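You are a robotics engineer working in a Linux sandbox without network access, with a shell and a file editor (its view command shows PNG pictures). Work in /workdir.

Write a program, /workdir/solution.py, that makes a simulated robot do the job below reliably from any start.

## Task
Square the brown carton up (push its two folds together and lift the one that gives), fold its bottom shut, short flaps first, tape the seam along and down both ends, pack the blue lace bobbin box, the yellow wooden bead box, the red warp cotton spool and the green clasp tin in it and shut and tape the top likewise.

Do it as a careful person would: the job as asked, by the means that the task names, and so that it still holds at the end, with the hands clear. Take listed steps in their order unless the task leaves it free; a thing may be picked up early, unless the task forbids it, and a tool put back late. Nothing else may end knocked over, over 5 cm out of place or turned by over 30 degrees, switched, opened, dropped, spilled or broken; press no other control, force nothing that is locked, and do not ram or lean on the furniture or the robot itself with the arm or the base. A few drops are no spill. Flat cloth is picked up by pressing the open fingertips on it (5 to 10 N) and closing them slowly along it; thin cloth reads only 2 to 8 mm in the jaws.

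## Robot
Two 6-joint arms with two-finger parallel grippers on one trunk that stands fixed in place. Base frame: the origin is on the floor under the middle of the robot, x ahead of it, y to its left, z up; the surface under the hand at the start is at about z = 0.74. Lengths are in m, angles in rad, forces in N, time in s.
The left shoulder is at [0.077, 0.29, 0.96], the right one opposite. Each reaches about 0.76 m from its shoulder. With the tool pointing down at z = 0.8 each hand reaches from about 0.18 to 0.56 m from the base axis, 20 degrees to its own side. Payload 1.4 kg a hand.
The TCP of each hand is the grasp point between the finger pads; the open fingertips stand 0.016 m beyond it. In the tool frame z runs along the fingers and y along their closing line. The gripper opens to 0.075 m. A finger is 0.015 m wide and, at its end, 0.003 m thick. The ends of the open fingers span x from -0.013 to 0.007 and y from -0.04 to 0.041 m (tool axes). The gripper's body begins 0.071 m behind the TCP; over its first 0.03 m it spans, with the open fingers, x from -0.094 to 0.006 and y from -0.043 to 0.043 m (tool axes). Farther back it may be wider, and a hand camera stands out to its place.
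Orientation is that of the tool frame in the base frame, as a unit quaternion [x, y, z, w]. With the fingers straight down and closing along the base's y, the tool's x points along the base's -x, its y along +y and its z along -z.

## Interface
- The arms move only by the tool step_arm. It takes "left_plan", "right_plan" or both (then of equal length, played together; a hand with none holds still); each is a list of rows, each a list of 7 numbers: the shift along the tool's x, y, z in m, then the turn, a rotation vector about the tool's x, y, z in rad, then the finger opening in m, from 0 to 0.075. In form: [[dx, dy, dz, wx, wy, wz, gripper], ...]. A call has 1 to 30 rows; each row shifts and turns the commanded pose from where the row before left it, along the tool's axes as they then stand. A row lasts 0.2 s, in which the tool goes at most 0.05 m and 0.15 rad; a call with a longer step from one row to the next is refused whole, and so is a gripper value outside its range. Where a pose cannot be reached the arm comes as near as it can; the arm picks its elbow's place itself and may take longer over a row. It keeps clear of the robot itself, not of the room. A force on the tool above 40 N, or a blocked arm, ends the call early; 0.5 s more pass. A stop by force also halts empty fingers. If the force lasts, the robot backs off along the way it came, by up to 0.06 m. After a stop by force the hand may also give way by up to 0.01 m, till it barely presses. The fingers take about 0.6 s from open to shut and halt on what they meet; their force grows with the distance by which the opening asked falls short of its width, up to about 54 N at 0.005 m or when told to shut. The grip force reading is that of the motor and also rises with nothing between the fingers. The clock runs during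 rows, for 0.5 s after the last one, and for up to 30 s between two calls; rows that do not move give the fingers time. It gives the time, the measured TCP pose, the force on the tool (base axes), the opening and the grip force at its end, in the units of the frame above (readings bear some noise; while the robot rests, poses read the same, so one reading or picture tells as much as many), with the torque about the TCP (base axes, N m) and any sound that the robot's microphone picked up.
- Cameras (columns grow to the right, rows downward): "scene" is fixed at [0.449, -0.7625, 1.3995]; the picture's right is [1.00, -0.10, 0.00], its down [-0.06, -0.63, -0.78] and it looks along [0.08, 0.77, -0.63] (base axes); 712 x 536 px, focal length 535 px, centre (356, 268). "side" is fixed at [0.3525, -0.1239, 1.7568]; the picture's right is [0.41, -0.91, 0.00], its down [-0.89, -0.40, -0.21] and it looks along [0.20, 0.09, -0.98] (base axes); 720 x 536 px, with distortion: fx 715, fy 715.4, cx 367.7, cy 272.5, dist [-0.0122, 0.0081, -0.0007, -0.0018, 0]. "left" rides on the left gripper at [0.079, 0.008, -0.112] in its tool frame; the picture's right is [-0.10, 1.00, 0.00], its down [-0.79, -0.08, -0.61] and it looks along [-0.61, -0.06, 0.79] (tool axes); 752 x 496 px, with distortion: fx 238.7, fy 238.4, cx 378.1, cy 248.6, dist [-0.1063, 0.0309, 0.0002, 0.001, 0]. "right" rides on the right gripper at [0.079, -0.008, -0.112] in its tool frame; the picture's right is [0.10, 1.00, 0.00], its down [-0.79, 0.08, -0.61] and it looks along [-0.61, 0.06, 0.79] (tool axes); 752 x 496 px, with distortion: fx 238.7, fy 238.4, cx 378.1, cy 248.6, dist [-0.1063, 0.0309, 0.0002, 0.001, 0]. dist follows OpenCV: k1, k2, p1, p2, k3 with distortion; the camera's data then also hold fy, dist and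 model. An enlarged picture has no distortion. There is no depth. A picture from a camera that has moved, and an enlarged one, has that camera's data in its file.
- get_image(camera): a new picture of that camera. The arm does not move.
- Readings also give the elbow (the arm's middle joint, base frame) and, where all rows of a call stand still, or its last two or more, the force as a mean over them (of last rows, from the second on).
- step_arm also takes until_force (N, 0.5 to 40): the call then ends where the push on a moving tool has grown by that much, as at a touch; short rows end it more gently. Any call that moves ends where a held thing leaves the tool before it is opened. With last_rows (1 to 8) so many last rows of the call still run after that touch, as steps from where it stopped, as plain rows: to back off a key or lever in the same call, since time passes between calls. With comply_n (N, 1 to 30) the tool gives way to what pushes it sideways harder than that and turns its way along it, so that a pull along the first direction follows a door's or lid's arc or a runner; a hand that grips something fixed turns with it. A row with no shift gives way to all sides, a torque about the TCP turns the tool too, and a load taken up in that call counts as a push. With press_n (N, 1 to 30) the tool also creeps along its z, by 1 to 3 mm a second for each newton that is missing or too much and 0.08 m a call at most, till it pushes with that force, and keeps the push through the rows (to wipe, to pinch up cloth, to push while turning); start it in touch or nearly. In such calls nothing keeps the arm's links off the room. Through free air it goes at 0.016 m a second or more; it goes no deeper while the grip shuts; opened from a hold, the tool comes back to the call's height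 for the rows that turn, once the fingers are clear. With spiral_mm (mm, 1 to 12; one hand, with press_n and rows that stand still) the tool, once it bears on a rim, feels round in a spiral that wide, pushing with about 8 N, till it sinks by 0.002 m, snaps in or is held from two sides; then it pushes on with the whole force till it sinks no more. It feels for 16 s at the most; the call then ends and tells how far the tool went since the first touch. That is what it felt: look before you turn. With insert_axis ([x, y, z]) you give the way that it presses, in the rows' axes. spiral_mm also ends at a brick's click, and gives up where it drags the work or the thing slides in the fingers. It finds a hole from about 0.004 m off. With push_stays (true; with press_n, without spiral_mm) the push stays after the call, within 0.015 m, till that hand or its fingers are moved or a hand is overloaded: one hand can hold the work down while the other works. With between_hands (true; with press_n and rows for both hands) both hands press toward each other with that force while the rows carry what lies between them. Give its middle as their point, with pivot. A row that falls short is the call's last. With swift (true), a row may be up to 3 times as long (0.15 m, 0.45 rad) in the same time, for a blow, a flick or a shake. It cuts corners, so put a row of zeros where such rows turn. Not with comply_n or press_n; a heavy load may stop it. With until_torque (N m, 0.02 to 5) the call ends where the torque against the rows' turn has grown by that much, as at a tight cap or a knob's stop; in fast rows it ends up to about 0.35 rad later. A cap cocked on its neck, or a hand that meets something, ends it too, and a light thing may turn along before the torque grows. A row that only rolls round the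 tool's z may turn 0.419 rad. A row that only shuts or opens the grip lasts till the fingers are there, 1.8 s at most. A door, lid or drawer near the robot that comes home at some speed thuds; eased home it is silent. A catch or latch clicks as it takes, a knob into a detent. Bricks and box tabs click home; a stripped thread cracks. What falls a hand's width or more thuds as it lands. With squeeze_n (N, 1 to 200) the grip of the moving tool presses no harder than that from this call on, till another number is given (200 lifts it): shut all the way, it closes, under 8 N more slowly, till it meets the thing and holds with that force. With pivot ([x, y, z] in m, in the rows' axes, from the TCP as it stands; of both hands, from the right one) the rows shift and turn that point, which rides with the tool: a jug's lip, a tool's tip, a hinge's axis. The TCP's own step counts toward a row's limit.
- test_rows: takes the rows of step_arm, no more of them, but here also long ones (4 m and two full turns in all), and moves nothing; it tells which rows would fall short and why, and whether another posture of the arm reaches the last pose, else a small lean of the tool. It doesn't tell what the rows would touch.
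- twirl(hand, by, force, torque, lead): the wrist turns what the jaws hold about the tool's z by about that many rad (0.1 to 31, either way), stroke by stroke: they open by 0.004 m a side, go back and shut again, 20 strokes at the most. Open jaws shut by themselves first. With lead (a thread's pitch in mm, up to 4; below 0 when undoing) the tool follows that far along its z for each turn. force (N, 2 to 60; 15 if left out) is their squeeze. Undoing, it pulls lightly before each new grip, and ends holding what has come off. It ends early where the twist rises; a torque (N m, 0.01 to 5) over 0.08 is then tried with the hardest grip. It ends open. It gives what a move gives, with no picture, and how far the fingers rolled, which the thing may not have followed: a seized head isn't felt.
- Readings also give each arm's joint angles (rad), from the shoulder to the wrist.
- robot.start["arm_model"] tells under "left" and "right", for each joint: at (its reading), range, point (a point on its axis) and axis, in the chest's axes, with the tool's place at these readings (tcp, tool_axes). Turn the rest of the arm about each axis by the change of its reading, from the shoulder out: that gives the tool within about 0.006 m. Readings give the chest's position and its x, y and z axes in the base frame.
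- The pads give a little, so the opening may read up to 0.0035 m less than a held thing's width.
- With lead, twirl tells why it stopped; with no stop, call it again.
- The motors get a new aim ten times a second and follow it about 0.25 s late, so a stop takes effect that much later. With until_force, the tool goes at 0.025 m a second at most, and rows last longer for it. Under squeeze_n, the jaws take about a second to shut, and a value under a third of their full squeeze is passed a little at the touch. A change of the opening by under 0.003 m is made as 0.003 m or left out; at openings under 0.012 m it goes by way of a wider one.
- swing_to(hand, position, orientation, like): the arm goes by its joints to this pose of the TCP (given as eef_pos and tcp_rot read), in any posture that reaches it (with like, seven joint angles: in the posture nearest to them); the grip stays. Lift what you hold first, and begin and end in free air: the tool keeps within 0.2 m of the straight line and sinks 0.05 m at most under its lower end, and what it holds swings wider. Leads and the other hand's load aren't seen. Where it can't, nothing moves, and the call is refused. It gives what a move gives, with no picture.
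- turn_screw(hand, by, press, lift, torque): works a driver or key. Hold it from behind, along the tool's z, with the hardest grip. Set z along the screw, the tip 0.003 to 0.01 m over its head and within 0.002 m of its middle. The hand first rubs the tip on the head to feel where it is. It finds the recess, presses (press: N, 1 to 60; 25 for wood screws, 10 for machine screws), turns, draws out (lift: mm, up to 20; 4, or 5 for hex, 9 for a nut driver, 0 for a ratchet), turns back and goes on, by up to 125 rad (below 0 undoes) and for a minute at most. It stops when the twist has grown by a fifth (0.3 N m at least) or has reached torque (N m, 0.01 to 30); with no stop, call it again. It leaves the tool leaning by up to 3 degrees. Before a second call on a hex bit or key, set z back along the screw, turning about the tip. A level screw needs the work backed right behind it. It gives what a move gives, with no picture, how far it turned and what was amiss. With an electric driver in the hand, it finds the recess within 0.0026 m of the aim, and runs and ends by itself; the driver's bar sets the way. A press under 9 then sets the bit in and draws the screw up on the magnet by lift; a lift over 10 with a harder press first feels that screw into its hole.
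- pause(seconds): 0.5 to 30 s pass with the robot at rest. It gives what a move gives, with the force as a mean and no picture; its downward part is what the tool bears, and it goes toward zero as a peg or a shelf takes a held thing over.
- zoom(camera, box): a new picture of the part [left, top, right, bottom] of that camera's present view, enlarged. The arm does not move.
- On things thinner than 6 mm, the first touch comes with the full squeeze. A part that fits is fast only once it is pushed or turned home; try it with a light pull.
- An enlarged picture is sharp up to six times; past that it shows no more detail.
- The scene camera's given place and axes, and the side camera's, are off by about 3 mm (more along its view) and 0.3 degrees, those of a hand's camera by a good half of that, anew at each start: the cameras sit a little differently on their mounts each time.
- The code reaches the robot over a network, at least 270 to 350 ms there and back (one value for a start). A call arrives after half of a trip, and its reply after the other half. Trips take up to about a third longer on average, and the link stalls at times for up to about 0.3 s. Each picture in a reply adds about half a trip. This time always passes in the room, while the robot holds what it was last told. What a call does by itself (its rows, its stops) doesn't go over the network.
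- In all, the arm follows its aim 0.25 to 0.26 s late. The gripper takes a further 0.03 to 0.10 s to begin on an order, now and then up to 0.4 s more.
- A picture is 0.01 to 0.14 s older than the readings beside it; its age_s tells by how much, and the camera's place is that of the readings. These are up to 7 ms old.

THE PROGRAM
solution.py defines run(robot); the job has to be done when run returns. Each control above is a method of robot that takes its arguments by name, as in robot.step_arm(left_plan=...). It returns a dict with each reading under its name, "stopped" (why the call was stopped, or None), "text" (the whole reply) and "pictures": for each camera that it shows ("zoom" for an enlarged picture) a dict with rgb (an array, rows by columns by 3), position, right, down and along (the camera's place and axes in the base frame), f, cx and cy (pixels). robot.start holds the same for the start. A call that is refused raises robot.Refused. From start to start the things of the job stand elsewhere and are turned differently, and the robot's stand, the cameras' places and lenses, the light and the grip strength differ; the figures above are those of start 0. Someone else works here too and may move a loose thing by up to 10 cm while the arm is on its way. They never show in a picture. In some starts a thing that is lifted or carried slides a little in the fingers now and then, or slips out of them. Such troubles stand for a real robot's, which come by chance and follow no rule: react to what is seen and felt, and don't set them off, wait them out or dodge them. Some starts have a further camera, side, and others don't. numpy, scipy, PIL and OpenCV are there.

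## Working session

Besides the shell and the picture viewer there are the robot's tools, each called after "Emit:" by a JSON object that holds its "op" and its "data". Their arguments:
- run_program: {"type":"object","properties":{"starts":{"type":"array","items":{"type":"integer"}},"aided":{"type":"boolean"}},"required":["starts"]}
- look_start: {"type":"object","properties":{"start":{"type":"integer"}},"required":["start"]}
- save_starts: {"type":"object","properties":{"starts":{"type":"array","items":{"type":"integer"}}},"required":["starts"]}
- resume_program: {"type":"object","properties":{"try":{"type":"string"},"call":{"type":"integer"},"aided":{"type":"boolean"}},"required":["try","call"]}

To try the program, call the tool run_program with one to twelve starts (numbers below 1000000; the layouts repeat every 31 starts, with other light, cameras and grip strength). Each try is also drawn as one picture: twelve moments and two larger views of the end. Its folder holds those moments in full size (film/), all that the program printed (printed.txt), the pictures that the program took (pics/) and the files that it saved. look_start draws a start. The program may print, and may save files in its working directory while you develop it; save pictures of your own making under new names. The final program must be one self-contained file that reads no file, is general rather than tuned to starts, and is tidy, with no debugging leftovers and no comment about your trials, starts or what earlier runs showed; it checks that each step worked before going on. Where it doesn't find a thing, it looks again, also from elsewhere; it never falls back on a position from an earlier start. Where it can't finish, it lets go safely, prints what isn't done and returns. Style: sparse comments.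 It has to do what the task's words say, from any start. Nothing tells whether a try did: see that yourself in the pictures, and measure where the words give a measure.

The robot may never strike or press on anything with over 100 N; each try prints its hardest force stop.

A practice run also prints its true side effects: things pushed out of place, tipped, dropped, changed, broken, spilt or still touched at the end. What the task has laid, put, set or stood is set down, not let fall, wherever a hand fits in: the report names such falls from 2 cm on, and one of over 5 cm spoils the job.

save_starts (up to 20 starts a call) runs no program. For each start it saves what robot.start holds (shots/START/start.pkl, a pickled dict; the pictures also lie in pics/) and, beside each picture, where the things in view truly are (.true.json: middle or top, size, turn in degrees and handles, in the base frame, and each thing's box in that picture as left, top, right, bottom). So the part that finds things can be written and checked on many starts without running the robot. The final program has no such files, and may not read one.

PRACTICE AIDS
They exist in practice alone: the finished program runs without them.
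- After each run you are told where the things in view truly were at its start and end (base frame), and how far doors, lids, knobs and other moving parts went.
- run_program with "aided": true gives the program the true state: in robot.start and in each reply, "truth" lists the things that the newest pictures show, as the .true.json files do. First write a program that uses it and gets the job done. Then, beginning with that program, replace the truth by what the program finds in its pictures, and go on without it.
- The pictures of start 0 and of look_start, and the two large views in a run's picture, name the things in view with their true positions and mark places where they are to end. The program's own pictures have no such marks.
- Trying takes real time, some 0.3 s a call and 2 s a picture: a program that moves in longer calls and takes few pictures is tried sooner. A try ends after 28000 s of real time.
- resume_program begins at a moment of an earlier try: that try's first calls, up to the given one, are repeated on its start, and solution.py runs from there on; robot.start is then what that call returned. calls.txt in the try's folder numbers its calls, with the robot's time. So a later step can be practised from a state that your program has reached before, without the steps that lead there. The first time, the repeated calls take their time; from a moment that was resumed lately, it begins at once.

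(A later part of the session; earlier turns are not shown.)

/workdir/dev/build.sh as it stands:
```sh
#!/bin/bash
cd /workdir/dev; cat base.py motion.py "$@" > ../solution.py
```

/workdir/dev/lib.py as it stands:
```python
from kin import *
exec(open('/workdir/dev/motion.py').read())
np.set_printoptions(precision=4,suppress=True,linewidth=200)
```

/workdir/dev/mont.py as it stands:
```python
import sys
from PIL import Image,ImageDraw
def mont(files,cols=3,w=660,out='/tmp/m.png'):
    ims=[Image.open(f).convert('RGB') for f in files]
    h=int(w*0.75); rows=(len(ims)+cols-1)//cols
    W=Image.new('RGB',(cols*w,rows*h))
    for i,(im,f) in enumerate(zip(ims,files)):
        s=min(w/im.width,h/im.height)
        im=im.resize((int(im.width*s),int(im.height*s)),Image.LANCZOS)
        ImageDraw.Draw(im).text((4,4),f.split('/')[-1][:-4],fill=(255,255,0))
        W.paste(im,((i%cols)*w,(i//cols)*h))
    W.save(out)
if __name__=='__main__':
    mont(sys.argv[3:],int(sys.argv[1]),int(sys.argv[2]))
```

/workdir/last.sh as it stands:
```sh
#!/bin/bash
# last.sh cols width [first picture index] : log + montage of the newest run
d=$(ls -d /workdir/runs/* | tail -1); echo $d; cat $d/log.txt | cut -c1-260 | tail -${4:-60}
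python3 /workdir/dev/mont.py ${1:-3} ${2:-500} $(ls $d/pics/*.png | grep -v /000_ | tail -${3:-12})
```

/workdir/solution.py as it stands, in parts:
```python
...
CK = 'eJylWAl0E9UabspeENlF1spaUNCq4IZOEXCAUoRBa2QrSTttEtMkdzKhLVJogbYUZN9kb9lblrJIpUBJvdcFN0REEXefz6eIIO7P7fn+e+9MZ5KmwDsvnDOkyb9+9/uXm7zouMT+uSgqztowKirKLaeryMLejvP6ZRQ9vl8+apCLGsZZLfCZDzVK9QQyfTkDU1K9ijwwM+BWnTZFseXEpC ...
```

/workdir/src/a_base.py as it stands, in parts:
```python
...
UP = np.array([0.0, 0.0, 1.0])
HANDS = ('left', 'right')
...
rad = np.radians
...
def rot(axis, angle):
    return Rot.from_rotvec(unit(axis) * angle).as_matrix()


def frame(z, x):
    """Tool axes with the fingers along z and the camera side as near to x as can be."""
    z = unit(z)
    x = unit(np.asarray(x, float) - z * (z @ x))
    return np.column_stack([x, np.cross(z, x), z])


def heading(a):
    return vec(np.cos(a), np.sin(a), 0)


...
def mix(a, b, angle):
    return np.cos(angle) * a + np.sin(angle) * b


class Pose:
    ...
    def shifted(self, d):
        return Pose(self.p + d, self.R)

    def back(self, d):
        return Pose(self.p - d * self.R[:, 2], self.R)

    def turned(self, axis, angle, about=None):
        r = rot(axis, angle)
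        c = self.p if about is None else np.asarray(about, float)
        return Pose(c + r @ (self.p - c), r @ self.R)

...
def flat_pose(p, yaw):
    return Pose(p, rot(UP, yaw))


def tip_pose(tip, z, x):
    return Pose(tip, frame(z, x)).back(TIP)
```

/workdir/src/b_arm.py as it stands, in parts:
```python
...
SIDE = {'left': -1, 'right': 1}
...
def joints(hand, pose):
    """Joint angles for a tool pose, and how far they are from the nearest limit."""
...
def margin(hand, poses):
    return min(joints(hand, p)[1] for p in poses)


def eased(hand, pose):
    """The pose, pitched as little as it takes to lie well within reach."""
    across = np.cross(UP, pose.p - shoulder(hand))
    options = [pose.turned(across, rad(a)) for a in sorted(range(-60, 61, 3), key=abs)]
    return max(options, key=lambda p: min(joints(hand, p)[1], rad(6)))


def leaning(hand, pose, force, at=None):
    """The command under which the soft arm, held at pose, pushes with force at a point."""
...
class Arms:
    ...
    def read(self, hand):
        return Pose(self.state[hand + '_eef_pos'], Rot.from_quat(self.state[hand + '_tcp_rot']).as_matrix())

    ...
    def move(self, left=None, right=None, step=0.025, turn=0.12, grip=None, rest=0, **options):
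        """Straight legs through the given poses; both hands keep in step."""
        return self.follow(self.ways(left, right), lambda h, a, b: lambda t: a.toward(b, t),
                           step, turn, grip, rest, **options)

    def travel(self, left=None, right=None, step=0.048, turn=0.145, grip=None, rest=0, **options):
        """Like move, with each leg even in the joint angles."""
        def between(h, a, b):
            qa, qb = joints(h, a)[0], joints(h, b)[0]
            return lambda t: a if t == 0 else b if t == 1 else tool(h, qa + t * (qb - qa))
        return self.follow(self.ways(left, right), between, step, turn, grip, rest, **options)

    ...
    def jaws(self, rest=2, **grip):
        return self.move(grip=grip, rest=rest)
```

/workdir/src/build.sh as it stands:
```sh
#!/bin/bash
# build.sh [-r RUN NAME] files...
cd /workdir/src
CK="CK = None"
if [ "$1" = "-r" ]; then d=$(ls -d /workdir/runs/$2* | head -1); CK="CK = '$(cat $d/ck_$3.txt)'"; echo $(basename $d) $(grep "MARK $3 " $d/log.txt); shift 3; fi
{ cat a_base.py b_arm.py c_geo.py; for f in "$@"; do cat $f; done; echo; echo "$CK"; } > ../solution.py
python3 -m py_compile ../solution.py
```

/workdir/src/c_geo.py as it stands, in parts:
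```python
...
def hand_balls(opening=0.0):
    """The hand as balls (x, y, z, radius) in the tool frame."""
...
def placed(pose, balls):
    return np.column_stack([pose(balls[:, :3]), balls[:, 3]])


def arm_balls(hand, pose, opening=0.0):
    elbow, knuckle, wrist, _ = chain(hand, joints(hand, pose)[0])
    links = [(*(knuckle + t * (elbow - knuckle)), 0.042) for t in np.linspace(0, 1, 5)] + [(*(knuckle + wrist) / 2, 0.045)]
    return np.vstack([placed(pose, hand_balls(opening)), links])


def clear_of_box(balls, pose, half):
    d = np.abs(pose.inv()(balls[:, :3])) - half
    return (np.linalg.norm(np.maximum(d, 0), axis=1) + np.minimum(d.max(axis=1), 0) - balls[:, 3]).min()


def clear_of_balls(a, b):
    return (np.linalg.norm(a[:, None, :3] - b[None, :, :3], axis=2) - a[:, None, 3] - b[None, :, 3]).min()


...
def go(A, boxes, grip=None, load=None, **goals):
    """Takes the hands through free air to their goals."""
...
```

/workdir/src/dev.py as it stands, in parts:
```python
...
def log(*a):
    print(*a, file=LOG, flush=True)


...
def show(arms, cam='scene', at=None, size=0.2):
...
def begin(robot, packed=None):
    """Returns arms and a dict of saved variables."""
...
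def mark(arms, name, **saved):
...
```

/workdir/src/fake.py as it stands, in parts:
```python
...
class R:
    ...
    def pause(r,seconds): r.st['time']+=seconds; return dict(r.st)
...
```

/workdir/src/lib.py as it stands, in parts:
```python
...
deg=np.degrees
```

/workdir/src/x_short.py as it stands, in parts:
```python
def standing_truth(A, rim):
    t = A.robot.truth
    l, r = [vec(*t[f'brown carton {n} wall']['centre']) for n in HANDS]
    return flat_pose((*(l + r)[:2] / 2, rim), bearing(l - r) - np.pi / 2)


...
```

Emit:
{"op": "resume_program", "data": {"try": "031_start24", "call": 42, "aided": true}}

```text
start 24: the program ran to its end; ended at 132 s after 21 calls; force stops 0; side effects: none; picture: runs/032_start24/film.png
truly, at the start (base frame, m): brown carton middle [0.395, -0.1, 0.741], turned -90.0 degrees; blue lace bobbin box middle [0.352, 0.221, 0.754], turned -176.0 degrees; brown carton inside top [0.35, -0.1, 0.813], turned -90.0 degrees; yellow wooden bead box middle [0.601, 0.135, 0.758], turned -154.0 degrees; red warp cotton spool middle [0.259, 0.109, 0.761], turned -59.0 degrees; green clasp tin middle [0.489, 0.201, 0.757], turned -168.0 degrees; brown carton left bottom flap middle [0.313, -0.07, 0.747], turned to 0.0 degrees (shut 90.0, open 0.0); brown carton front bottom flap middle [0.31, -0.1, 0.741], turned to 0.0 degrees (shut 90.0, open 0.0); brown carton left wall middle [0.395, -0.07, 0.747], turned to 2.0 degrees (shut 90.0, open 0.0); brown carton back bottom flap middle [0.309, -0.24, 0.75], turned to 0.0 degrees (shut 90.0, open 0.0); brown carton back wall middle [0.395, -0.24, 0.75], turned to 178.0 degrees (shut 90.0, open 0.0); brown carton left top flap middle [0.477, -0.07, 0.747],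 turned to 0.0 degrees (shut 90.0, open 0.0); brown carton front top flap middle [0.48, -0.1, 0.741], turned to 0.0 degrees (shut 90.0, open 0.0); brown carton back top flap middle [0.48, -0.24, 0.75], turned to 0.0 degrees (shut 90.0, open 0.0); red tape gun middle [0.414, -0.486, 0.769], turned 10.0 degrees; door lever middle [0.089, 0.522, 1.021], turned to -0.0 degrees (shut 0.0, open 40.0)
truly, at the end (base frame, m): brown carton middle [0.372, -0.183, 0.86], turned -63.0 degrees; blue lace bobbin box middle [0.352, 0.221, 0.754], turned -176.0 degrees; brown carton inside top [0.435, -0.15, 0.905], turned -63.0 degrees; yellow wooden bead box middle [0.601, 0.135, 0.758], turned -154.0 degrees; red warp cotton spool middle [0.259, 0.109, 0.761], turned -59.0 degrees; green clasp tin middle [0.489, 0.201, 0.757], turned -168.0 degrees; brown carton front bottom flap middle [0.372, -0.183, 0.946], turned to 0.2 degrees (shut 90.0, open 0.0); brown carton left bottom flap middle [0.405, -0.094, 0.912], turned to 81.7 degrees (shut 90.0, open 0.0); brown carton right bottom flap middle [0.468, -0.211, 0.915], turned to 77.3 degrees (shut 90.0, open 0.0); brown carton back bottom flap middle [0.5, -0.122, 0.946], turned to 1.7 degrees (shut 90.0, open 0.0); brown carton left wall middle [0.39, -0.062, 0.86], turned to 87.8 degrees (shut 90.0, open 0.0); brown carton right wall middle [0.483, -0.243, 0.86], turned to 87.8 degrees (shut 90.0, open 0.0); brown carton back wall middle [0.501, -0.122, 0.86], turned to 92.2 degrees (shut 90.0, open 0.0); brown carton left top flap middle [0.39, -0.062, 0.778], turned to -0.0 degrees (shut 90.0, open 0.0); brown carton front top flap middle [0.372, -0.183, 0.775], turned to 0.9 degrees (shut 90.0, open 0.0); brown carton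 right top flap middle [0.483, -0.243, 0.778], turned to -0.0 degrees (shut 90.0, open 0.0)
truly, parts that move: brown carton left bottom flap turns from 90 (shut) to 0 (open) degrees: 0 at the start, 0 to 138.2 on the way, 81.7 at the end; brown carton front bottom flap turns from 90 (shut) to 0 (open) degrees: 0 at the start, 0 to 0.2 on the way, 0.2 at the end; brown carton left wall turns from 90 (shut) to 0 (open) degrees: 2 at the start, 2 to 92.2 on the way, 87.8 at the end; brown carton back bottom flap turns from 90 (shut) to 0 (open) degrees: 0 at the start, -29.8 to 10.2 on the way, 1.7 at the end; brown carton back wall turns from 90 (shut) to 0 (open) degrees: 178 at the start, 87.8 to 178 on the way, 92.2 at the end; brown carton left top flap turns from 90 (shut) to 0 (open) degrees: 0 at the start, 0 to 0 on the way, -0 at the end; brown carton front top flap turns from 90 (shut) to 0 (open) degrees: 0 at the start, 0 to 2 on the way, 0.9 at the end; brown carton back top flap turns from 90 (shut) to 0 (open) degrees: 0 at the start, 0 to 0 on the way, 0 at the end
```

```bash
cd /workdir; ./last.sh 4 480 8 40
```

```text
/workdir/runs/032_start24
#43 t95 r [418 -137 1023] e[2 1 -1|0 0 -0] F[4 2 2] o2.1 
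   PIC44 bb=-12 bt=0 bw=90 fb=0 lb=-0 lt=-0 lw=90 rb=0 rt=-0 rw=90 carton[0.337, -0.204, 0.867] -65.0 67
#45 t99 r [484 -108 969] e[1 -1 2|0 -0 -1] F[-4 -2 -2] o2.1 
   PIC46 bb=10 bt=0 bw=89 fb=0 ft=2 lb=-0 lt=-0 lw=91 rb=0 rw=91 carton[0.375, -0.187, 0.863] -65.0 89
#47 t102 r [484 -107 969] e[1 -0 2|0 -0 -1] F[0 -0 0] o40.0 
#48 t103 r [484 -107 1026] e[1 0 -1|-0 0 -0] F[5 3 4] o40.0 
   PIC49 bb=2 bt=0 bw=90 fb=0 lb=-0 lt=-0 lw=90 rb=0 rt=-0 rw=90 carton[0.374, -0.19, 0.86] -62.0 90
#50 t105 r [484 -107 1026] e[1 0 -1|-0 0 -0] F[4 1 2] o40.0 
== MARK stood call 50
[ 0.4375 -0.156   0.91  ] 27.824096384253256
left short 1.010919080566019 [ 20.  10. 180.] -0.03
right short 0.9045823661366182 [ 10.  20. 180.] -0.015
   route left 1 0.004
   route right 3 0.001
#51 t112 l [340 -46 974] e[-3 0 2|-1 0 -1] F[-1 3 -0] o0.0 
#51 t112 r [484 -289 970] e[-0 -1 -2|-0 0 0] F[-1 -1 -0] o0.0 
#52 t115 l [362 -87 968] e[-7 9 1|1 1 -1] F[-5 8 1] o0.0 
#52 t115 r [463 -246 967] e[5 -7 -1|-2 -1 0] F[4 -3 3] o0.0 
   PIC53 bb=2 bw=92 fb=0 ft=1 lb=12 lt=-0 lw=88 rb=12 rt=-0 rw=88 carton[0.372, -0.185, 0.86] -62.0 90
#54 t117 l [372 -106 953] e[-6 7 2|1 1 -1] F[-2 4 3] o0.0 
#54 t117 r [457 -228 951] e[8 -7 1|-2 -2 0] F[5 -2 5] o0.0 
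   PIC55 bb=2 bw=92 fb=0 ft=1 lb=54 lt=-0 lw=88 rb=45 rt=-0 rw=88 carton[0.372, -0.184, 0.86] -62.0 90
#56 t119 l [377 -116 931] e[-5 5 5|0 0 -1] F[-0 2 5] o0.0 
#56 t119 r [451 -218 927] e[7 -4 1|-1 -2 0] F[4 -1 4] o0.0 
   PIC57 bb=2 bw=92 fb=0 ft=1 lb=93 lt=-0 lw=88 rb=86 rt=-0 rw=88 carton[0.372, -0.184, 0.86] -62.0 90
#58 t122 l [378 -115 894] e[2 -5 5|-2 -1 -0] F[4 -5 3] o0.0 
#58 t122 r [450 -221 892] e[-0 3 2|1 0 -0] F[-0 1 3] o0.0 
   PIC59 bb=2 bw=92 fb=0 ft=1 lb=138 lt=-0 lw=88 rb=131 rt=-0 rw=88 carton[0.372, -0.184, 0.86] -62.0 90
#61 t131 l [380 -118 1028] e[-1 0 -0|-0 0 -0] F[-2 1 -2] o0.0 
#61 t131 r [446 -215 1029] e[-0 1 0|0 0 0] F[-5 1 -4] o0.0 
   PIC62 bb=2 bw=92 fb=0 ft=1 lb=82 lt=-0 lw=88 rb=77 rt=-0 rw=88 carton[0.372, -0.183, 0.86] -63.0 90
#63 t132 r [446 -215 1029] e[0 1 0|0 0 0] F[-4 -0 -3] o0.0 
== MARK short call 63
```

View /tmp/m.png

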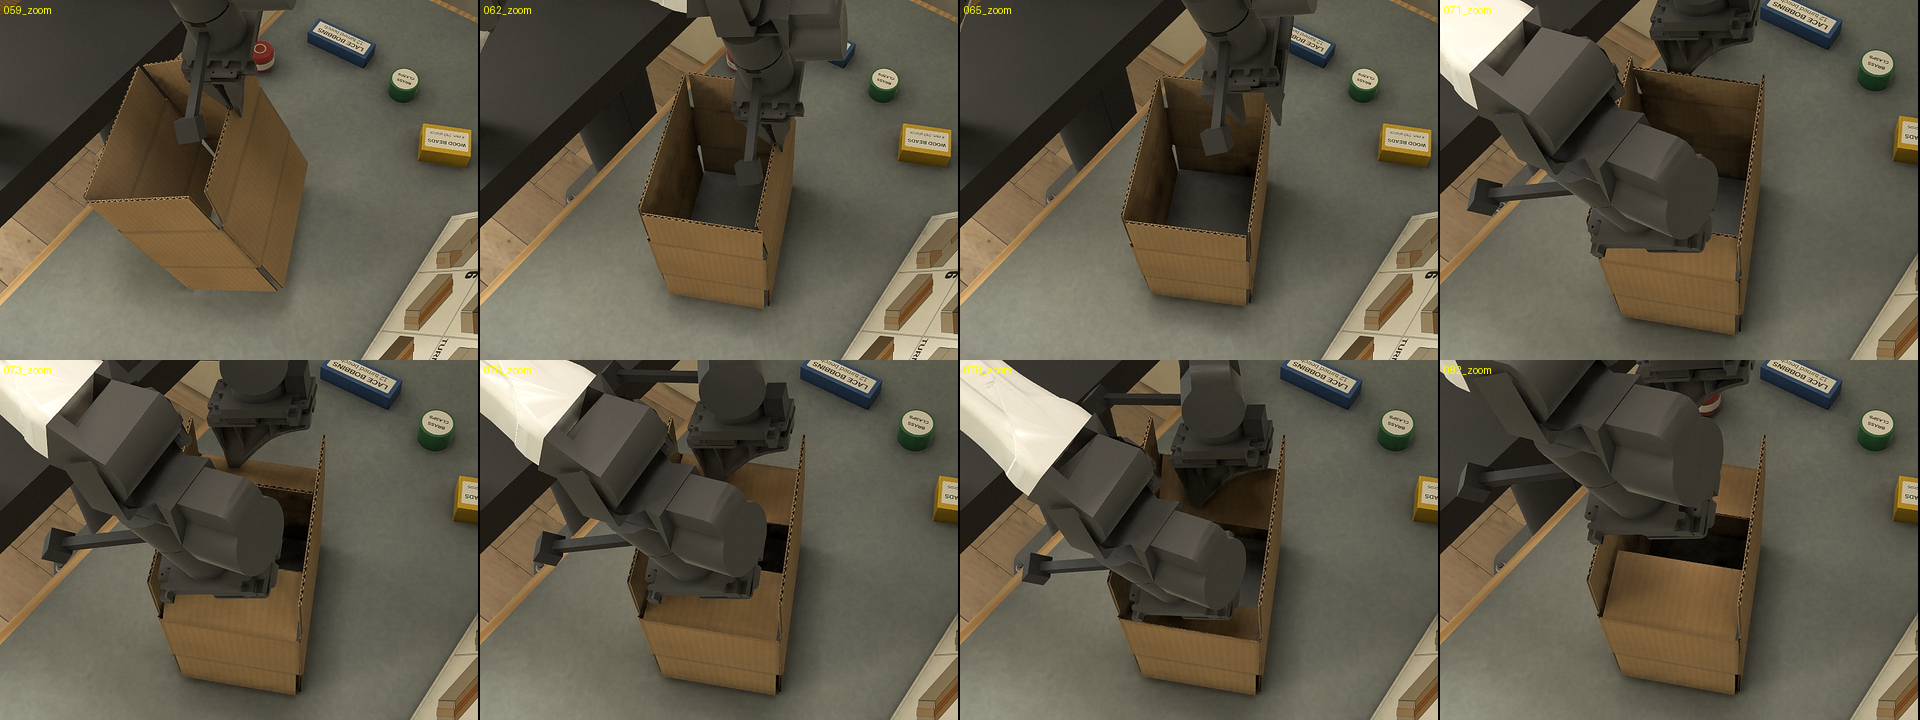

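```bash
cd /workdir; ls runs/01[5-8]*/pics runs/00[45]*/pics | head -120; cat src/x_gun2.py
```

```text
runs/004_start17/pics:
000_left.json
000_left.png
000_right.json
000_right.png
000_scene.json
000_scene.png
000_side.json
000_side.png
001_zoom.json
001_zoom.png
002_zoom.json
002_zoom.png
003_zoom.json
003_zoom.png
004_side.json
004_side.png

runs/005_start29/pics:
000_left.json
000_left.png
000_right.json
000_right.png
000_scene.json
000_scene.png
000_side.json
000_side.png
001_zoom.json
001_zoom.png
002_zoom.json
002_zoom.png
014_right.json
014_right.png
015_zoom.json
015_zoom.png
018_right.json
018_right.png
020_scene.json
020_scene.png
021_side.json
021_side.png

runs/015_start17/pics:
000_left.json
000_left.png
000_right.json
000_right.png
000_scene.json
000_scene.png
000_side.json
000_side.png
005_zoom.json
005_zoom.png
012_zoom.json
012_zoom.png
015_zoom.json
015_zoom.png
018_zoom.json
018_zoom.png
021_zoom.json
021_zoom.png
027_zoom.json
027_zoom.png
032_zoom.json
032_zoom.png
036_zoom.json
036_zoom.png

runs/016_start17/pics:
025_zoom.json
025_zoom.png
029_zoom.json
029_zoom.png
032_zoom.json
032_zoom.png
034_zoom.json
034_zoom.png
037_zoom.json
037_zoom.png
041_zoom.json
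041_zoom.png

runs/017_start17/pics:
029_zoom.json
029_zoom.png

runs/018_start17/pics:
029_zoom.json
029_zoom.png
035_zoom.json
035_zoom.png
037_zoom.json
037_zoom.png
044_zoom.json
044_zoom.png
050_zoom.json
050_zoom.png
053_zoom.json
053_zoom.png
def gun_pose(roller, T, lam):
    u = -mix(UP, T, rad(lam)); n = np.cross(UP, T)
    return Pose(roller, np.column_stack([u, np.cross(n, u), n]))


def run(robot):
    A, S = begin(robot, CK)
    c, g = S['c'], S['g']
    T = heading(rad(115))
    def at(s, z, lam, f=0, pull=0):
        r = c + s * T + (z + 0.012) * UP
        G = gun_pose(r, T, lam)
        P = G * g
        return leaning('right', leaning('right', P, 4.5 * UP, G((-0.11, 0.05, 0))), -f * UP + pull * T, r)
    z = lambda s: show(A, at=c + s * T + 0.03 * UP, size=0.12)
    A.move(right=at(-0.03, 0.02, 10), step=0.02)
    A.move(right=at(-0.03, -0.008, 10, 18), step=0.01, rest=3)
    A.move(right=at(0.02, -0.008, 10, 18), step=0.006, rest=1)
    z(0)
    A.move(right=at(0.02, 0.03, 10), step=0.02)
    A.move(right=at(0.04, 0.03, -42), step=0.03)
    A.move(right=at(0.04, -0.008, -42, 8), step=0.01, rest=3)
    z(0.04)
    A.move(right=at(0.08, -0.008, -42, 8), step=0.006, rest=1)
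    z(0.06)
    A.move(right=at(0.08, 0.03, -42), step=0.02)
    A.move(right=at(0.13, 0.03, 0), step=0.03)
    A.move(right=at(0.13, -0.01, 0, 10), step=0.01, rest=3)
    A.move(right=at(0.19, -0.01, 0, 10), step=0.006, rest=1)
    z(0.13)
    A.move(right=at(0.19, 0.03, 0), step=0.02)
    A.move(right=at(0.0, 0.03, 50), step=0.03)
    A.move(right=at(0.0, -0.008, 50, 10), step=0.01, rest=3)
    A.move(right=at(0.05, -0.008, 50, 10), step=0.006, rest=1)
    z(0.0)
    A.move(right=at(0.05, 0.03, 30), step=0.02)
    z(0.05)
```

```bash
cd /workdir; python3 dev/mont.py 3 660 runs/005_start29/pics/001_zoom.png runs/005_start29/pics/002_zoom.png runs/005_start29/pics/018_right.png runs/018_start17/pics/029_zoom.png runs/018_start17/pics/037_zoom.png runs/018_start17/pics/050_zoom.png
```

```text
(no output)
```

View /tmp/m.png

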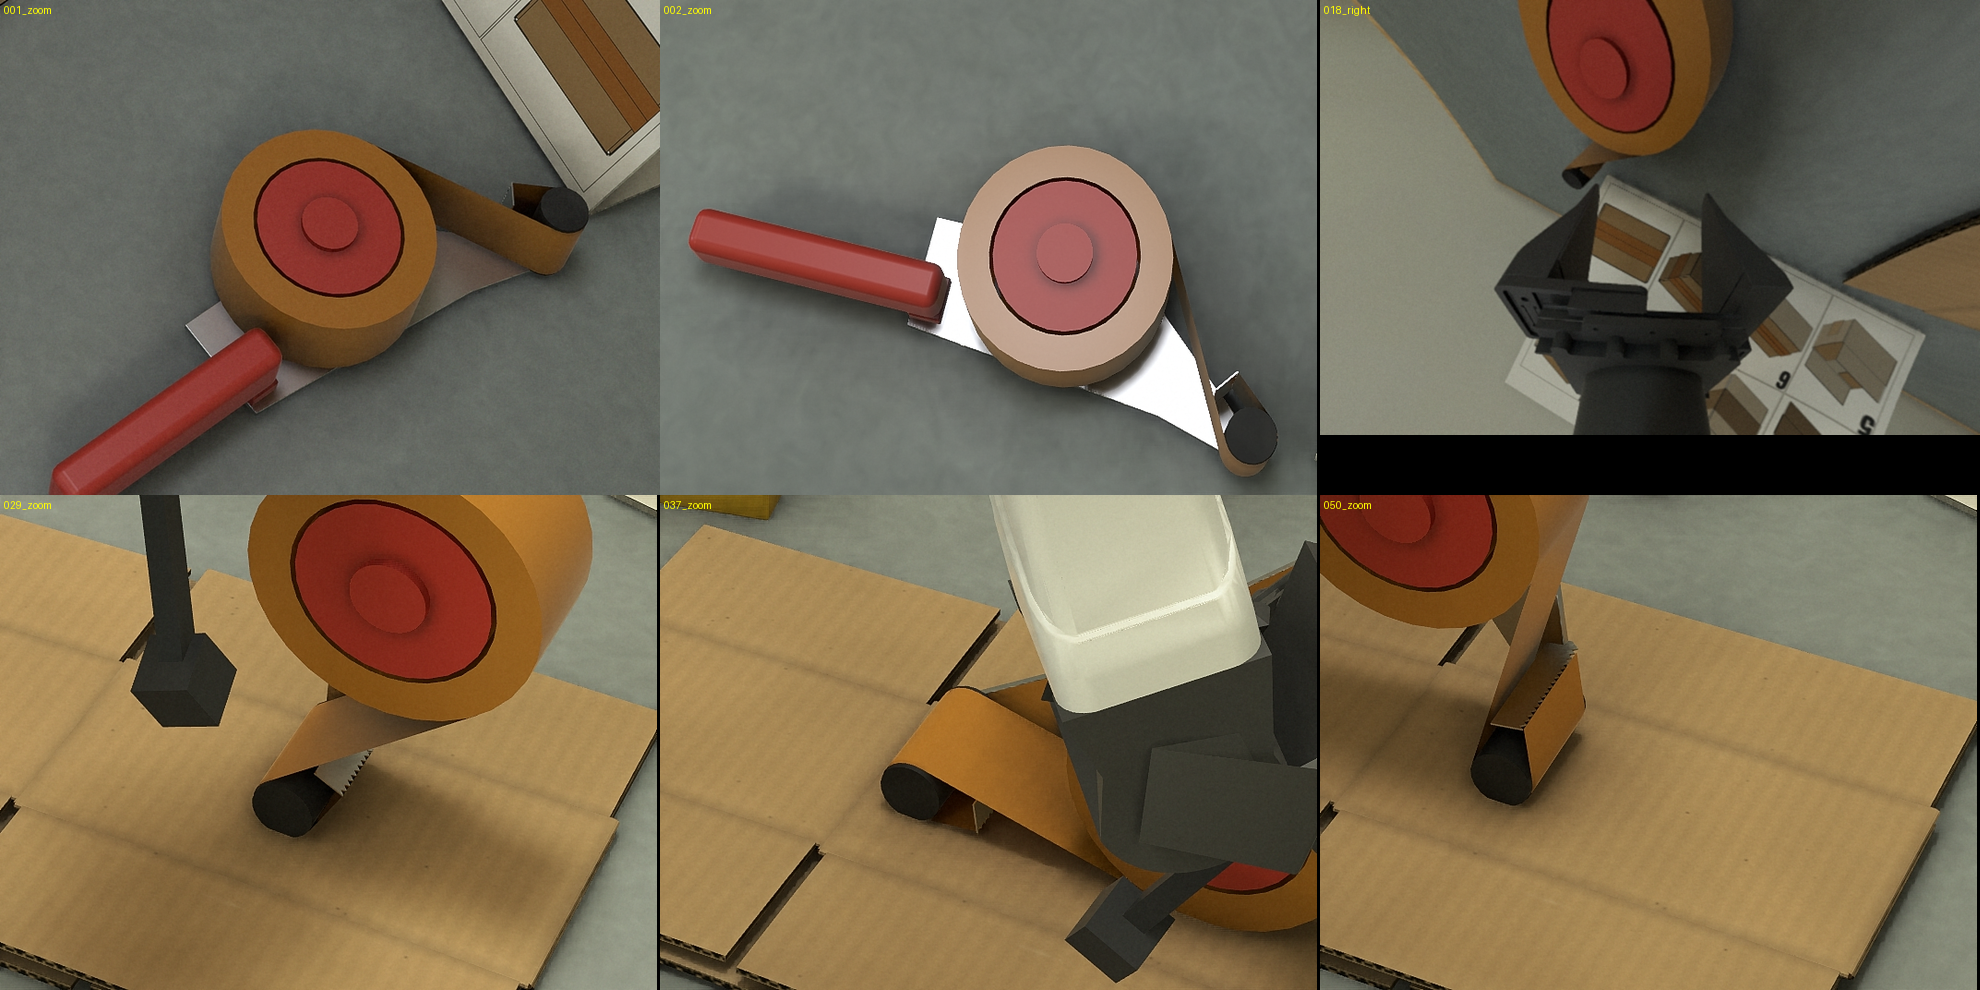

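```bash
cd /workdir/src; cat lib.py; cat > /tmp/s1.py <<'E'
import sys; sys.path.insert(0,'/workdir/src')
from lib import *
import itertools
def long_pose(hand, angle, inward, across, roll, offset, gap=0.004, arm=0.05):
    s = -SIDE[hand]
    F=Pose((s*0.0715,0,0), rot((0,1,0), -s*angle))
    return tip_pose(F((s*gap, offset, arm)), (-s*np.tan(inward), np.tan(across), -1), heading(roll))
Bs=[flat_pose((x,y,z),rad(a)) for x,y,a in((0.44,-0.16,25),(0.46,-0.18,20),(0.42,-0.14,32)) for z in (0.91,0.846)]
cand={}
for h in HANDS:
    L=[]
    for i,a,r in itertools.product((10,15,20,25,35,45),(-45,-35,-25,-15,0,15),range(0,360,45)):
        o=(rad(i),rad(a),rad(r),0)
        m=margin(h,[B*long_pose(h,rad(t),*o,g) for B in Bs for t,g in((0,0.035),(45,0),(95,0))])
        # clearance of the hand (not the tip) to own flap
        s=-SIDE[h]; balls=hand_balls(); c=1
        for t in (0,20,45,90):
            b=placed(long_pose(h,rad(t),*o),balls)
            c=min(c,clear_of_box(b[balls[:,2]<-0.02],Pose((s*0.0715,0,0), rot((0,1,0), -s*rad(t)))*flat_pose((0,0,0.035),0),(0.0015,0.1,0.035)))
        if m>rad(12) and c>0.004: L.append((round(deg(m)),round(c*1000),i,a,r))
    cand[h]=L; print(h,len(L),sorted(L,reverse=True)[:12])
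res=[]
B=Bs[0]
pl={h:{c:arm_balls(h,B*long_pose(h,rad(92),*rad(c[2:]),0)) for c in cand[h]} for h in HANDS}
for a in cand['left']:
    for b in cand['right']:
        d=clear_of_balls(pl['left'][a],pl['right'][b])
        res.append((min(d*1000,a[0],b[0],2.5*a[1],2.5*b[1]),round(d*1000),a,b))
for r in sorted(res,reverse=True)[:15]: print(r)
E
python3 /tmp/s1.py
```

```text
import sys
for f in ('a_base.py','b_arm.py','c_geo.py'):
    exec(open('/workdir/src/'+f).read())
np.set_printoptions(precision=4,suppress=True,linewidth=200)
deg=np.degrees
left 0 []
right 149 [(40, 18, 35, 15, 180), (40, 17, 25, -15, 135), (40, 12, 25, -15, 225), (39, 18, 25, 0, 225), (39, 17, 25, -15, 180), (39, 14, 25, -25, 135), (39, 7, 25, -25, 225), (38, 20, 25, 0, 180), (38, 18, 25, 0, 135), (38, 18, 25, 0, 90), (38, 15, 35, 15, 135), (38, 13, 25, -25, 180)]
```

```bash
cd /workdir/src; sed -i 's/if m>rad(12) and c>0.004/if m>rad(0) and c>-0.004/' /tmp/s1.py; python3 /tmp/s1.py
```

```text
left 0 []
right 176 [(40, 18, 35, 15, 180), (40, 17, 25, -15, 135), (40, 12, 25, -15, 225), (39, 18, 25, 0, 225), (39, 17, 25, -15, 180), (39, 14, 25, -25, 135), (39, 7, 25, -25, 225), (38, 20, 25, 0, 180), (38, 18, 25, 0, 135), (38, 18, 25, 0, 90), (38, 15, 35, 15, 135), (38, 13, 25, -25, 180)]
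```

```bash
cd /workdir/src; cat > /tmp/s2.py <<'E'
exec(open('/tmp/s1.py').read().split('cand={}')[0])
for B in Bs[:2]:
  for i,a in ((10,-45),(10,-35),(20,-45),(10,-55),(0,-45)):
    for t,g in((0,0.035),(45,0),(95,0)):
        q,m=joints('left',B*long_pose('left',rad(t),rad(i),rad(a),rad(180),0,g))
        print(B.p[2],i,a,t,np.round(deg(q)),round(deg(m)))
E
python3 /tmp/s2.py
```

```text
0.91 10 -45 0 [30. 70. 14. 61. 59. 62.] -6
0.91 10 -45 45 [36. 50. 55. 37. 63. 67.] 19
0.91 10 -45 95 [37. 49. 66. 27. 64. 69.] 30
0.91 10 -35 0 [31. 68. 14. 72. 64. 59.] -29
0.91 10 -35 45 [37. 68. 14. 70. 67. 65.] -4
0.91 10 -35 95 [38. 60. 39. 52. 67. 66.] 7
0.91 20 -45 0 [28. 71. 14. 65. 52. 58.] -19
0.91 20 -45 45 [34. 58. 41. 48. 56. 64.] 8
0.91 20 -45 95 [36. 55. 55. 35. 56. 65.] 19
0.91 10 -55 0 [29. 53. 52. 29. 56. 66.] 16
0.91 10 -55 45 [35. 42. 75. 14. 60. 71.] 41
0.91 10 -55 95 [37. 44. 83.  4. 62. 72.] 46
0.91 0 -45 0 [31. 58. 34. 47. 67. 65.] 5
0.91 0 -45 45 [38. 44. 64. 30. 71. 70.] 28
0.91 0 -45 95 [39. 44. 74. 20. 72. 71.] 39
0.846 10 -45 0 [30. 66. 34. 44. 59. 62.] 5
0.846 10 -45 45 [36. 52. 65. 24. 63. 67.] 29
0.846 10 -45 95 [37. 53. 72. 16. 64. 69.] 38
0.846 10 -35 0 [31. 75. 14. 66. 64. 59.] -17
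0.846 10 -35 45 [37. 63. 39. 50. 67. 65.] 7
0.846 10 -35 95 [38. 61. 52. 39. 67. 66.] 16
0.846 20 -45 0 [28. 77. 14. 59. 52. 58.] -8
0.846 20 -45 45 [34. 59. 54. 34. 56. 64.] 18
0.846 20 -45 95 [36. 59. 62. 24. 56. 65.] 26
0.846 10 -55 0 [29. 56. 61. 16. 56. 66.] 25
0.846 10 -55 45 [35. 47. 81.  2. 60. 71.] 47
0.846 10 -55 95 [37. 50. 86. -6. 62. 72.] 46
0.846 0 -45 0 [31. 57. 52. 32. 67. 65.] 16
0.846 0 -45 45 [38. 47. 74. 18. 71. 70.] 39
0.846 0 -45 95 [39. 49. 80.  9. 72. 71.] 47
```

```bash
cd /workdir/src; sed -i 's/if m>rad(0) and c>-0.004/if m>rad(10) and c>0.002/; s/rad(r),0)$/rad(r),0.05)/; s/\*rad(c\[2:\]),0))/*rad(c[2:]),0.05))/; s/(-45,-35,-25,-15,0,15)/(-55,-45,-35,-25,-15,0,15,25)/; s/((0.44,-0.16,25),(0.46,-0.18,20),(0.42,-0.14,32))/((0.44,-0.15,27),(0.455,-0.165,22),(0.425,-0.135,32))/' /tmp/s1.py; python3 /tmp/s1.py
```

```text
left 3 [(32, 2, 20, -55, 45), (25, 4, 25, -55, 45), (14, 2, 10, -55, 135)]
right 177 [(40, 5, 35, -35, 225), (39, 20, 25, 0, 180), (39, 18, 25, 0, 225), (39, 18, 25, 0, 135), (39, 14, 35, 25, 180), (39, 9, 35, -35, 180), (38, 17, 25, 15, 225), (38, 14, 35, -25, 180), (38, 12, 25, 15, 135), (38, 12, 25, 15, 90), (38, 12, 25, -15, 270), (37, 18, 35, 15, 180)]
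(10.0, 32, (25, 4, 25, -55, 45), (19, 18, 45, 15, 90))
(10.0, 31, (25, 4, 25, -55, 45), (32, 11, 35, 25, 90))
(10.0, 31, (25, 4, 25, -55, 45), (29, 16, 35, 15, 90))
(10.0, 31, (25, 4, 25, -55, 45), (22, 15, 45, 25, 90))
(10.0, 31, (25, 4, 25, -55, 45), (16, 21, 45, 0, 90))
(10.0, 31, (25, 4, 25, -55, 45), (15, 20, 45, 25, 270))
(10.0, 30, (25, 4, 25, -55, 45), (38, 12, 25, 15, 90))
(10.0, 30, (25, 4, 25, -55, 45), (36, 7, 25, 25, 90))
(10.0, 30, (25, 4, 25, -55, 45), (33, 11, 20, 15, 90))
(10.0, 30, (25, 4, 25, -55, 45), (30, 5, 20, 25, 90))
(10.0, 30, (25, 4, 25, -55, 45), (26, 21, 35, 0, 90))
(10.0, 30, (25, 4, 25, -55, 45), (20, 18, 35, 25, 270))
(10.0, 30, (25, 4, 25, -55, 45), (15, 20, 45, -25, 90))
(10.0, 30, (25, 4, 25, -55, 45), (14, 21, 45, -15, 90))
(10.0, 29, (25, 4, 25, -55, 45), (25, 4, 15, 25, 90))
```

```bash
cd /workdir/src; cat > x_long.py <<'E'
def long_pose(hand, angle, gap=0.004):
    s = -SIDE[hand]
    inward, across, roll = rad({'left': (28, -52, 60), 'right': (30, 15, 135)}[hand])
    F = Pose((s * 0.0715, 0, 0), rot((0, 1, 0), -s * rad(angle)))
    return tip_pose(F((s * gap, 0.055, 0.05)), (-s * np.tan(inward), np.tan(across), -1), heading(roll))


def carton_box(B):
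    return B.shifted(-0.05 * UP), (0.075, 0.105, 0.12)


def fold_long(A, B):
    at = lambda h, a, gap=0.004: B * long_pose(h, a, gap)
    log('clear', clear_of_balls(*[arm_balls(h, at(h, 95)) for h in HANDS]))
    go(A, [carton_box(B)], **{h: at(h, 0, 0.03) for h in HANDS}, grip={'left': 0, 'right': 0})
    for angles in (0, 15, 30), (45, 60), (75, 90, 105):
        A.move(*[[at(h, a) for a in angles] for h in HANDS], step=0.01)
        show(A, at=B.p, size=0.25)
    A.robot.pause(seconds=3)
    A.move(*[[at(h, a) for a in (90, 70, 50, 30)] + [eased(h, at(h, 30).shifted(d * UP)) for d in (0.04, 0.07)] for h in HANDS], step=0.015)
    show(A, at=B.p, size=0.25)


def gun_pose(roller, T, lam):
    u = -mix(UP, T, rad(lam)); n = np.cross(UP, T)
    return Pose(roller, np.column_stack([u, np.cross(n, u), n]))


def gun_grip(back, tilt, flip):
    return Pose((-back, 0.033, -0.007), frame((np.sin(tilt), 0, -np.cos(tilt)), (1 if flip else -1, 0, 0)))


def take_gun(A, B):
    t = A.robot.truth['red tape gun']
    C = flat_pose(t['centre'], rad(t['yaw']))
    G = C * flat_pose((0.1415, -0.0505, 0), 0)
    P = G * gun_grip(0.22, 0, False)
    go(A, [carton_box(B), (C, (0.155, 0.063, 0.03))], right=P.back(0.08), grip={'right': 0.05})
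    A.move(right=P, rest=1)
    A.jaws(right=0)
    turn = rad(58) - C.yaw
    A.move(right=[P.shifted(0.012 * UP)] + [P.turned(UP, turn * k / 4, C.p).shifted(0.012 * UP) for k in range(1, 5)] + [P.turned(UP, turn, C.p)], step=0.02)
    A.jaws(right=0.05)
    G = G.turned(UP, turn, C.p)
    A.move(right=A.cmd['right'].back(0.08))
    g = gun_grip(0.19, rad(15), True)
    P = G * g
    A.travel(right=P.back(0.08))
    A.move(right=P, rest=1)
    A.jaws(right=0)
    A.move(right=P.shifted(0.15 * UP))
    return g


def hold_pose(B, z, y=0.075, force=0):
    P = B * tip_pose((0, y, z), (0, -np.tan(rad(42)), -1), (0, 1, 0))
    return leaning('left', P, -force * UP)
E
cat > x_t.py <<'E'
def run(robot):
    A, S = begin(robot, CK)
    B = standing_truth(A, 0.91)
    fold_long(A, B)
    mark(A, 'long')
    B = standing_truth(A, 0.91)
    log(B.p, np.degrees(B.yaw))
    A.move(left=hold_pose(B, 0.1), grip={'left': 0.075})
    g = take_gun(A, B)
    T = B.R[:, 1]
    A.move(left=hold_pose(B, 0.04), step=0.012)
    show(A, at=B.p, size=0.25)
    A.move(left=hold_pose(B, 0.02, force=3), step=0.008, grip={'left': 0.06})
    A.move(left=hold_pose(B, 0.005, force=10), step=0.008, grip={'left': 0.04}, rest=2)
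    show(A, at=B.p, size=0.25)
    P = gun_pose(B((0, -0.16, -0.04)), T, 0) * g
    A.travel(right=[gun_pose(B((-0.03, -0.26, 0.0)), T, 0) * g, P])
    show(A, at=B.p, size=0.3)
    mark(A, 'gun', B=B, g=g)
E
./build.sh -r 032 short dev.py x_short.py x_long.py x_t.py; python3 fake.py 24 "standing_truth=lambda A,r: flat_pose((0.437,-0.153,0.91),rad(27))"; cat /tmp/fake/log.txt | cut -c1-160 | grep -v '^#\|PIC'
```

```text
032_start24 == MARK short call 63
== MARK long call 74
== MARK gun call 93
#93 t56 r [531 -322 1060] e[0 -0 0|-0 -0 0] F[0 -1 -0] o0.0 ['']
clear 0.027616147113355374
   route left 4 0.001
   route right 2 0.001
== MARK long call 74
[ 0.437 -0.153  0.91 ] 27.0
   route right 2 0.003
== MARK gun call 93
```

Emit:
{"op": "resume_program", "data": {"try": "032_start24", "call": 63, "aided": true}}

```text
start 24: the program ran to its end; ended at 197 s after 30 calls; force stops 0; side effects: carton left bottom is still touched; tape gun is still touched; picture: runs/033_start24/film.png
truly, at the start (base frame, m): brown carton middle [0.395, -0.1, 0.741], turned -90.0 degrees; blue lace bobbin box middle [0.352, 0.221, 0.754], turned -176.0 degrees; brown carton inside top [0.35, -0.1, 0.813], turned -90.0 degrees; yellow wooden bead box middle [0.601, 0.135, 0.758], turned -154.0 degrees; red warp cotton spool middle [0.259, 0.109, 0.761], turned -59.0 degrees; green clasp tin middle [0.489, 0.201, 0.757], turned -168.0 degrees; brown carton left bottom flap middle [0.313, -0.07, 0.747], turned to 0.0 degrees (shut 90.0, open 0.0); brown carton front bottom flap middle [0.31, -0.1, 0.741], turned to 0.0 degrees (shut 90.0, open 0.0); brown carton left wall middle [0.395, -0.07, 0.747], turned to 2.0 degrees (shut 90.0, open 0.0); brown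 carton back bottom flap middle [0.309, -0.24, 0.75], turned to 0.0 degrees (shut 90.0, open 0.0); brown carton back wall middle [0.395, -0.24, 0.75], turned to 178.0 degrees (shut 90.0, open 0.0); brown carton left top flap middle [0.477, -0.07, 0.747], turned to 0.0 degrees (shut 90.0, open 0.0); brown carton front top flap middle [0.48, -0.1, 0.741], turned to 0.0 degrees (shut 90.0, open 0.0); brown carton back top flap middle [0.48, -0.24, 0.75], turned to 0.0 degrees (shut 90.0, open 0.0); red tape gun middle [0.414, -0.486, 0.769], turned 10.0 degrees; door lever middle [0.089, 0.522, 1.021], turned to -0.0 degrees (shut 0.0, open 40.0)
truly, at the end (base frame, m): brown carton middle [0.413, -0.192, 0.86], turned -55.0 degrees; blue lace bobbin box middle [0.352, 0.221, 0.754], turned -176.0 degrees; brown carton inside top [0.472, -0.151, 0.905], turned -55.0 degrees; yellow wooden bead box middle [0.601, 0.135, 0.758], turned -154.0 degrees; red warp cotton spool middle [0.259, 0.109, 0.761], turned -59.0 degrees; green clasp tin middle [0.489, 0.201, 0.757], turned -168.0 degrees; brown carton left bottom flap middle [0.434, -0.097, 0.908], turned to 88.7 degrees (shut 90.0, open 0.0); red tape gun middle [0.584, -0.322, 0.97], turned -165.0 degrees; brown carton left wall middle [0.414, -0.068, 0.86], turned to 89.6 degrees (shut 90.0, open 0.0); brown carton back bottom flap middle [0.515, -0.122, 0.94], turned to 33.6 degrees (shut 90.0, open 0.0); brown carton back wall middle [0.531, -0.111, 0.86], turned to 90.4 degrees (shut 90.0, open 0.0); brown carton front bottom flap middle [0.418, -0.189, 0.945], turned to 9.3 degrees (shut 90.0, open 0.0); brown carton left top flap middle [0.413, -0.068, 0.778], turned to -1.1 degrees (shut 90.0, open 0.0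); brown carton right bottom flap middle [0.51, -0.206, 0.91], turned to 85.4 degrees (shut 90.0, open 0.0); brown carton back top flap middle [0.527, -0.113, 0.775], turned to 6.5 degrees (shut 90.0, open 0.0); brown carton right wall middle [0.53, -0.235, 0.86], turned to 89.6 degrees (shut 90.0, open 0.0)
truly, parts that move: brown carton left bottom flap turns from 90 (shut) to 0 (open) degrees: 0 at the start, 0 to 138.2 on the way, 88.7 at the end; brown carton front bottom flap turns from 90 (shut) to 0 (open) degrees: 0 at the start, 0 to 25.3 on the way, 9.3 at the end; brown carton left wall turns from 90 (shut) to 0 (open) degrees: 2 at the start, 2 to 91 on the way, 89.6 at the end; brown carton back bottom flap turns from 90 (shut) to 0 (open) degrees: 0 at the start, -12.1 to 49.3 on the way, 33.6 at the end; brown carton back wall turns from 90 (shut) to 0 (open) degrees: 178 at the start, 89 to 178 on the way, 90.4 at the end; brown carton left top flap turns from 90 (shut) to 0 (open) degrees: 0 at the start, -2.3 to 0 on the way, -1.1 at the end; brown carton front top flap turns from 90 (shut) to 0 (open) degrees: 0 at the start, -18.8 to 2 on the way, -6.7 at the end; brown carton back top flap turns from 90 (shut) to 0 (open) degrees: 0 at the start, 0 to 19.2 on the way, 6.5 at the end
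```

```bash
cd /workdir; ./last.sh 4 480 8 50
```

```text
/workdir/runs/033_start24
clear 0.02761614711335536
   route left 4 0.001
   route right 2 0.001
#64 t138 l [499 -44 967] e[-2 0 -2|0 1 0] F[6 -3 1] o0.0 
#64 t138 r [315 -158 974] e[-1 -1 0|0 0 0] F[-0 -1 -0] o0.0 
#65 t140 l [467 -62 968] e[13 6 3|0 -3 2] F[7 1 2] o0.0 
#65 t140 r [350 -136 966] e[-12 -3 -3|-0 3 1] F[-7 -3 -1] o0.0 
   PIC66 bb=13 bt=1 bw=90 fb=12 ft=1 lb=82 lt=-0 lw=90 rb=78 rw=90 carton[0.377, -0.184, 0.86] -64.0 90
#67 t142 l [473 -66 966] e[35 11 18|-0 -8 5] F[9 14 12] o0.0 
#67 t142 r [357 -129 952] e[-22 -5 0|-0 5 1] F[-9 -8 13] o0.0 
   PIC68 bb=15 bt=6 bw=90 fb=16 ft=-6 lb=82 lt=-0 lw=90 rb=78 rw=90 carton[0.385, -0.182, 0.86] -65.0 90
#69 t145 l [492 -73 956] e[62 8 46|-3 -16 7] F[9 19 20] o0.0 
#69 t145 r [365 -121 923] e[-21 -1 9|1 4 2] F[-15 -11 29] o0.0 
   PIC70 bb=18 bt=19 bw=90 fb=18 ft=-18 lb=82 lt=-1 lw=90 rb=80 rw=90 carton[0.4, -0.179, 0.857] -67.0 90
#72 t153 l [454 -66 1037] e[-1 2 2|-0 -0 0] F[-6 3 -3] o0.0 
#72 t153 r [361 -133 1038] e[-0 0 -0|0 0 -0] F[-2 -0 -2] o0.0 
   PIC73 bb=42 bt=9 bw=90 fb=9 ft=-7 lb=86 lt=-1 lw=90 rb=86 rw=90 carton[0.43, -0.172, 0.86] -60.0 90
#74 t155 r [362 -133 1038] e[-0 0 -0|0 0 -0] F[-2 -0 -1] o0.0 
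== MARK long call 74
[ 0.4925 -0.1365  0.91  ] 29.710008641776028
#75 t157 l [449 -61 1024] e[-1 1 3|-0 -0 -0] F[-5 4 -3] o74.9 
   route right 2 0.004
#76 t160 r [338 -518 844] e[-1 -1 2|-0 0 -0] F[0 -0 2] o49.7 
#77 t162 r [339 -517 763] e[-1 0 1|-0 0 0] F[-1 -0 1] o49.7 
#78 t164 r [338 -516 762] e[-1 0 0|-0 0 0] F[-2 2 2] o21.8 
#79 t167 r [389 -563 762] e[2 -1 0|0 -0 -0] F[-4 1 4] o21.8 
#80 t170 r [389 -563 763] e[2 -1 1|0 -1 -0] F[-0 -0 0] o49.9 
#81 t171 r [388 -562 838] e[0 -0 -4|0 0 -0] F[1 -1 -2] o49.9 
#82 t176 r [392 -555 838] e[0 -1 -1|-0 0 1] F[-4 4 -0] o49.9 
#83 t178 r [402 -538 762] e[-1 -2 -0|-0 0 1] F[-0 -0 1] o49.9 
#84 t180 r [404 -538 762] e[1 -2 0|-0 0 -0] F[1 -2 1] o21.8 
#85 t182 r [402 -543 903] e[-1 -7 -9|-2 1 -0] F[-1 0 -5] o21.8 
#86 t184 l [449 -62 965] e[-1 0 3|-0 -0 -0] F[2 -2 1] o74.9 
   PIC87 bb=45 bt=8 bw=90 fb=9 lb=86 lt=-1 lw=90 rb=87 rw=90 carton[0.43, -0.172, 0.86] -60.0 90 pe gun[0.414, -0.492, 0.907] 58.0 2
#88 t186 l [452 -60 944] e[5 -2 9|-1 -2 0] F[-4 4 0] o60.1 
#89 t189 l [462 -60 937] e[24 -13 31|-4 -7 0] F[0 0 2] o40.0 ['stopped in row 5 (left hand): the held thing left the tool; the commanded pose is now the measured one']
   PIC90 bb=34 bt=6 bw=90 fb=9 lb=87 lt=-1 lw=90 rb=85 rw=90 carton[0.413, -0.192, 0.86] -55.0 90 pe gun[0.412, -0.498, 0.902] 58.0 5
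#91 t195 r [590 -303 1023] e[-4 -2 -37|-1 6 -0] F[6 -2 -3] o21.8 
   PIC92 bb=34 bt=6 bw=90 fb=9 lb=89 lt=-1 lw=90 rb=85 rw=90 carton[0.413, -0.192, 0.86] -55.0 90 pe gun[0.584, -0.322, 0.97] -165.0 84
#93 t196 r [590 -302 1022] e[-4 -2 -38|-1 5 -0] F[5 -1 -4] o21.8 
== MARK gun call 93
```

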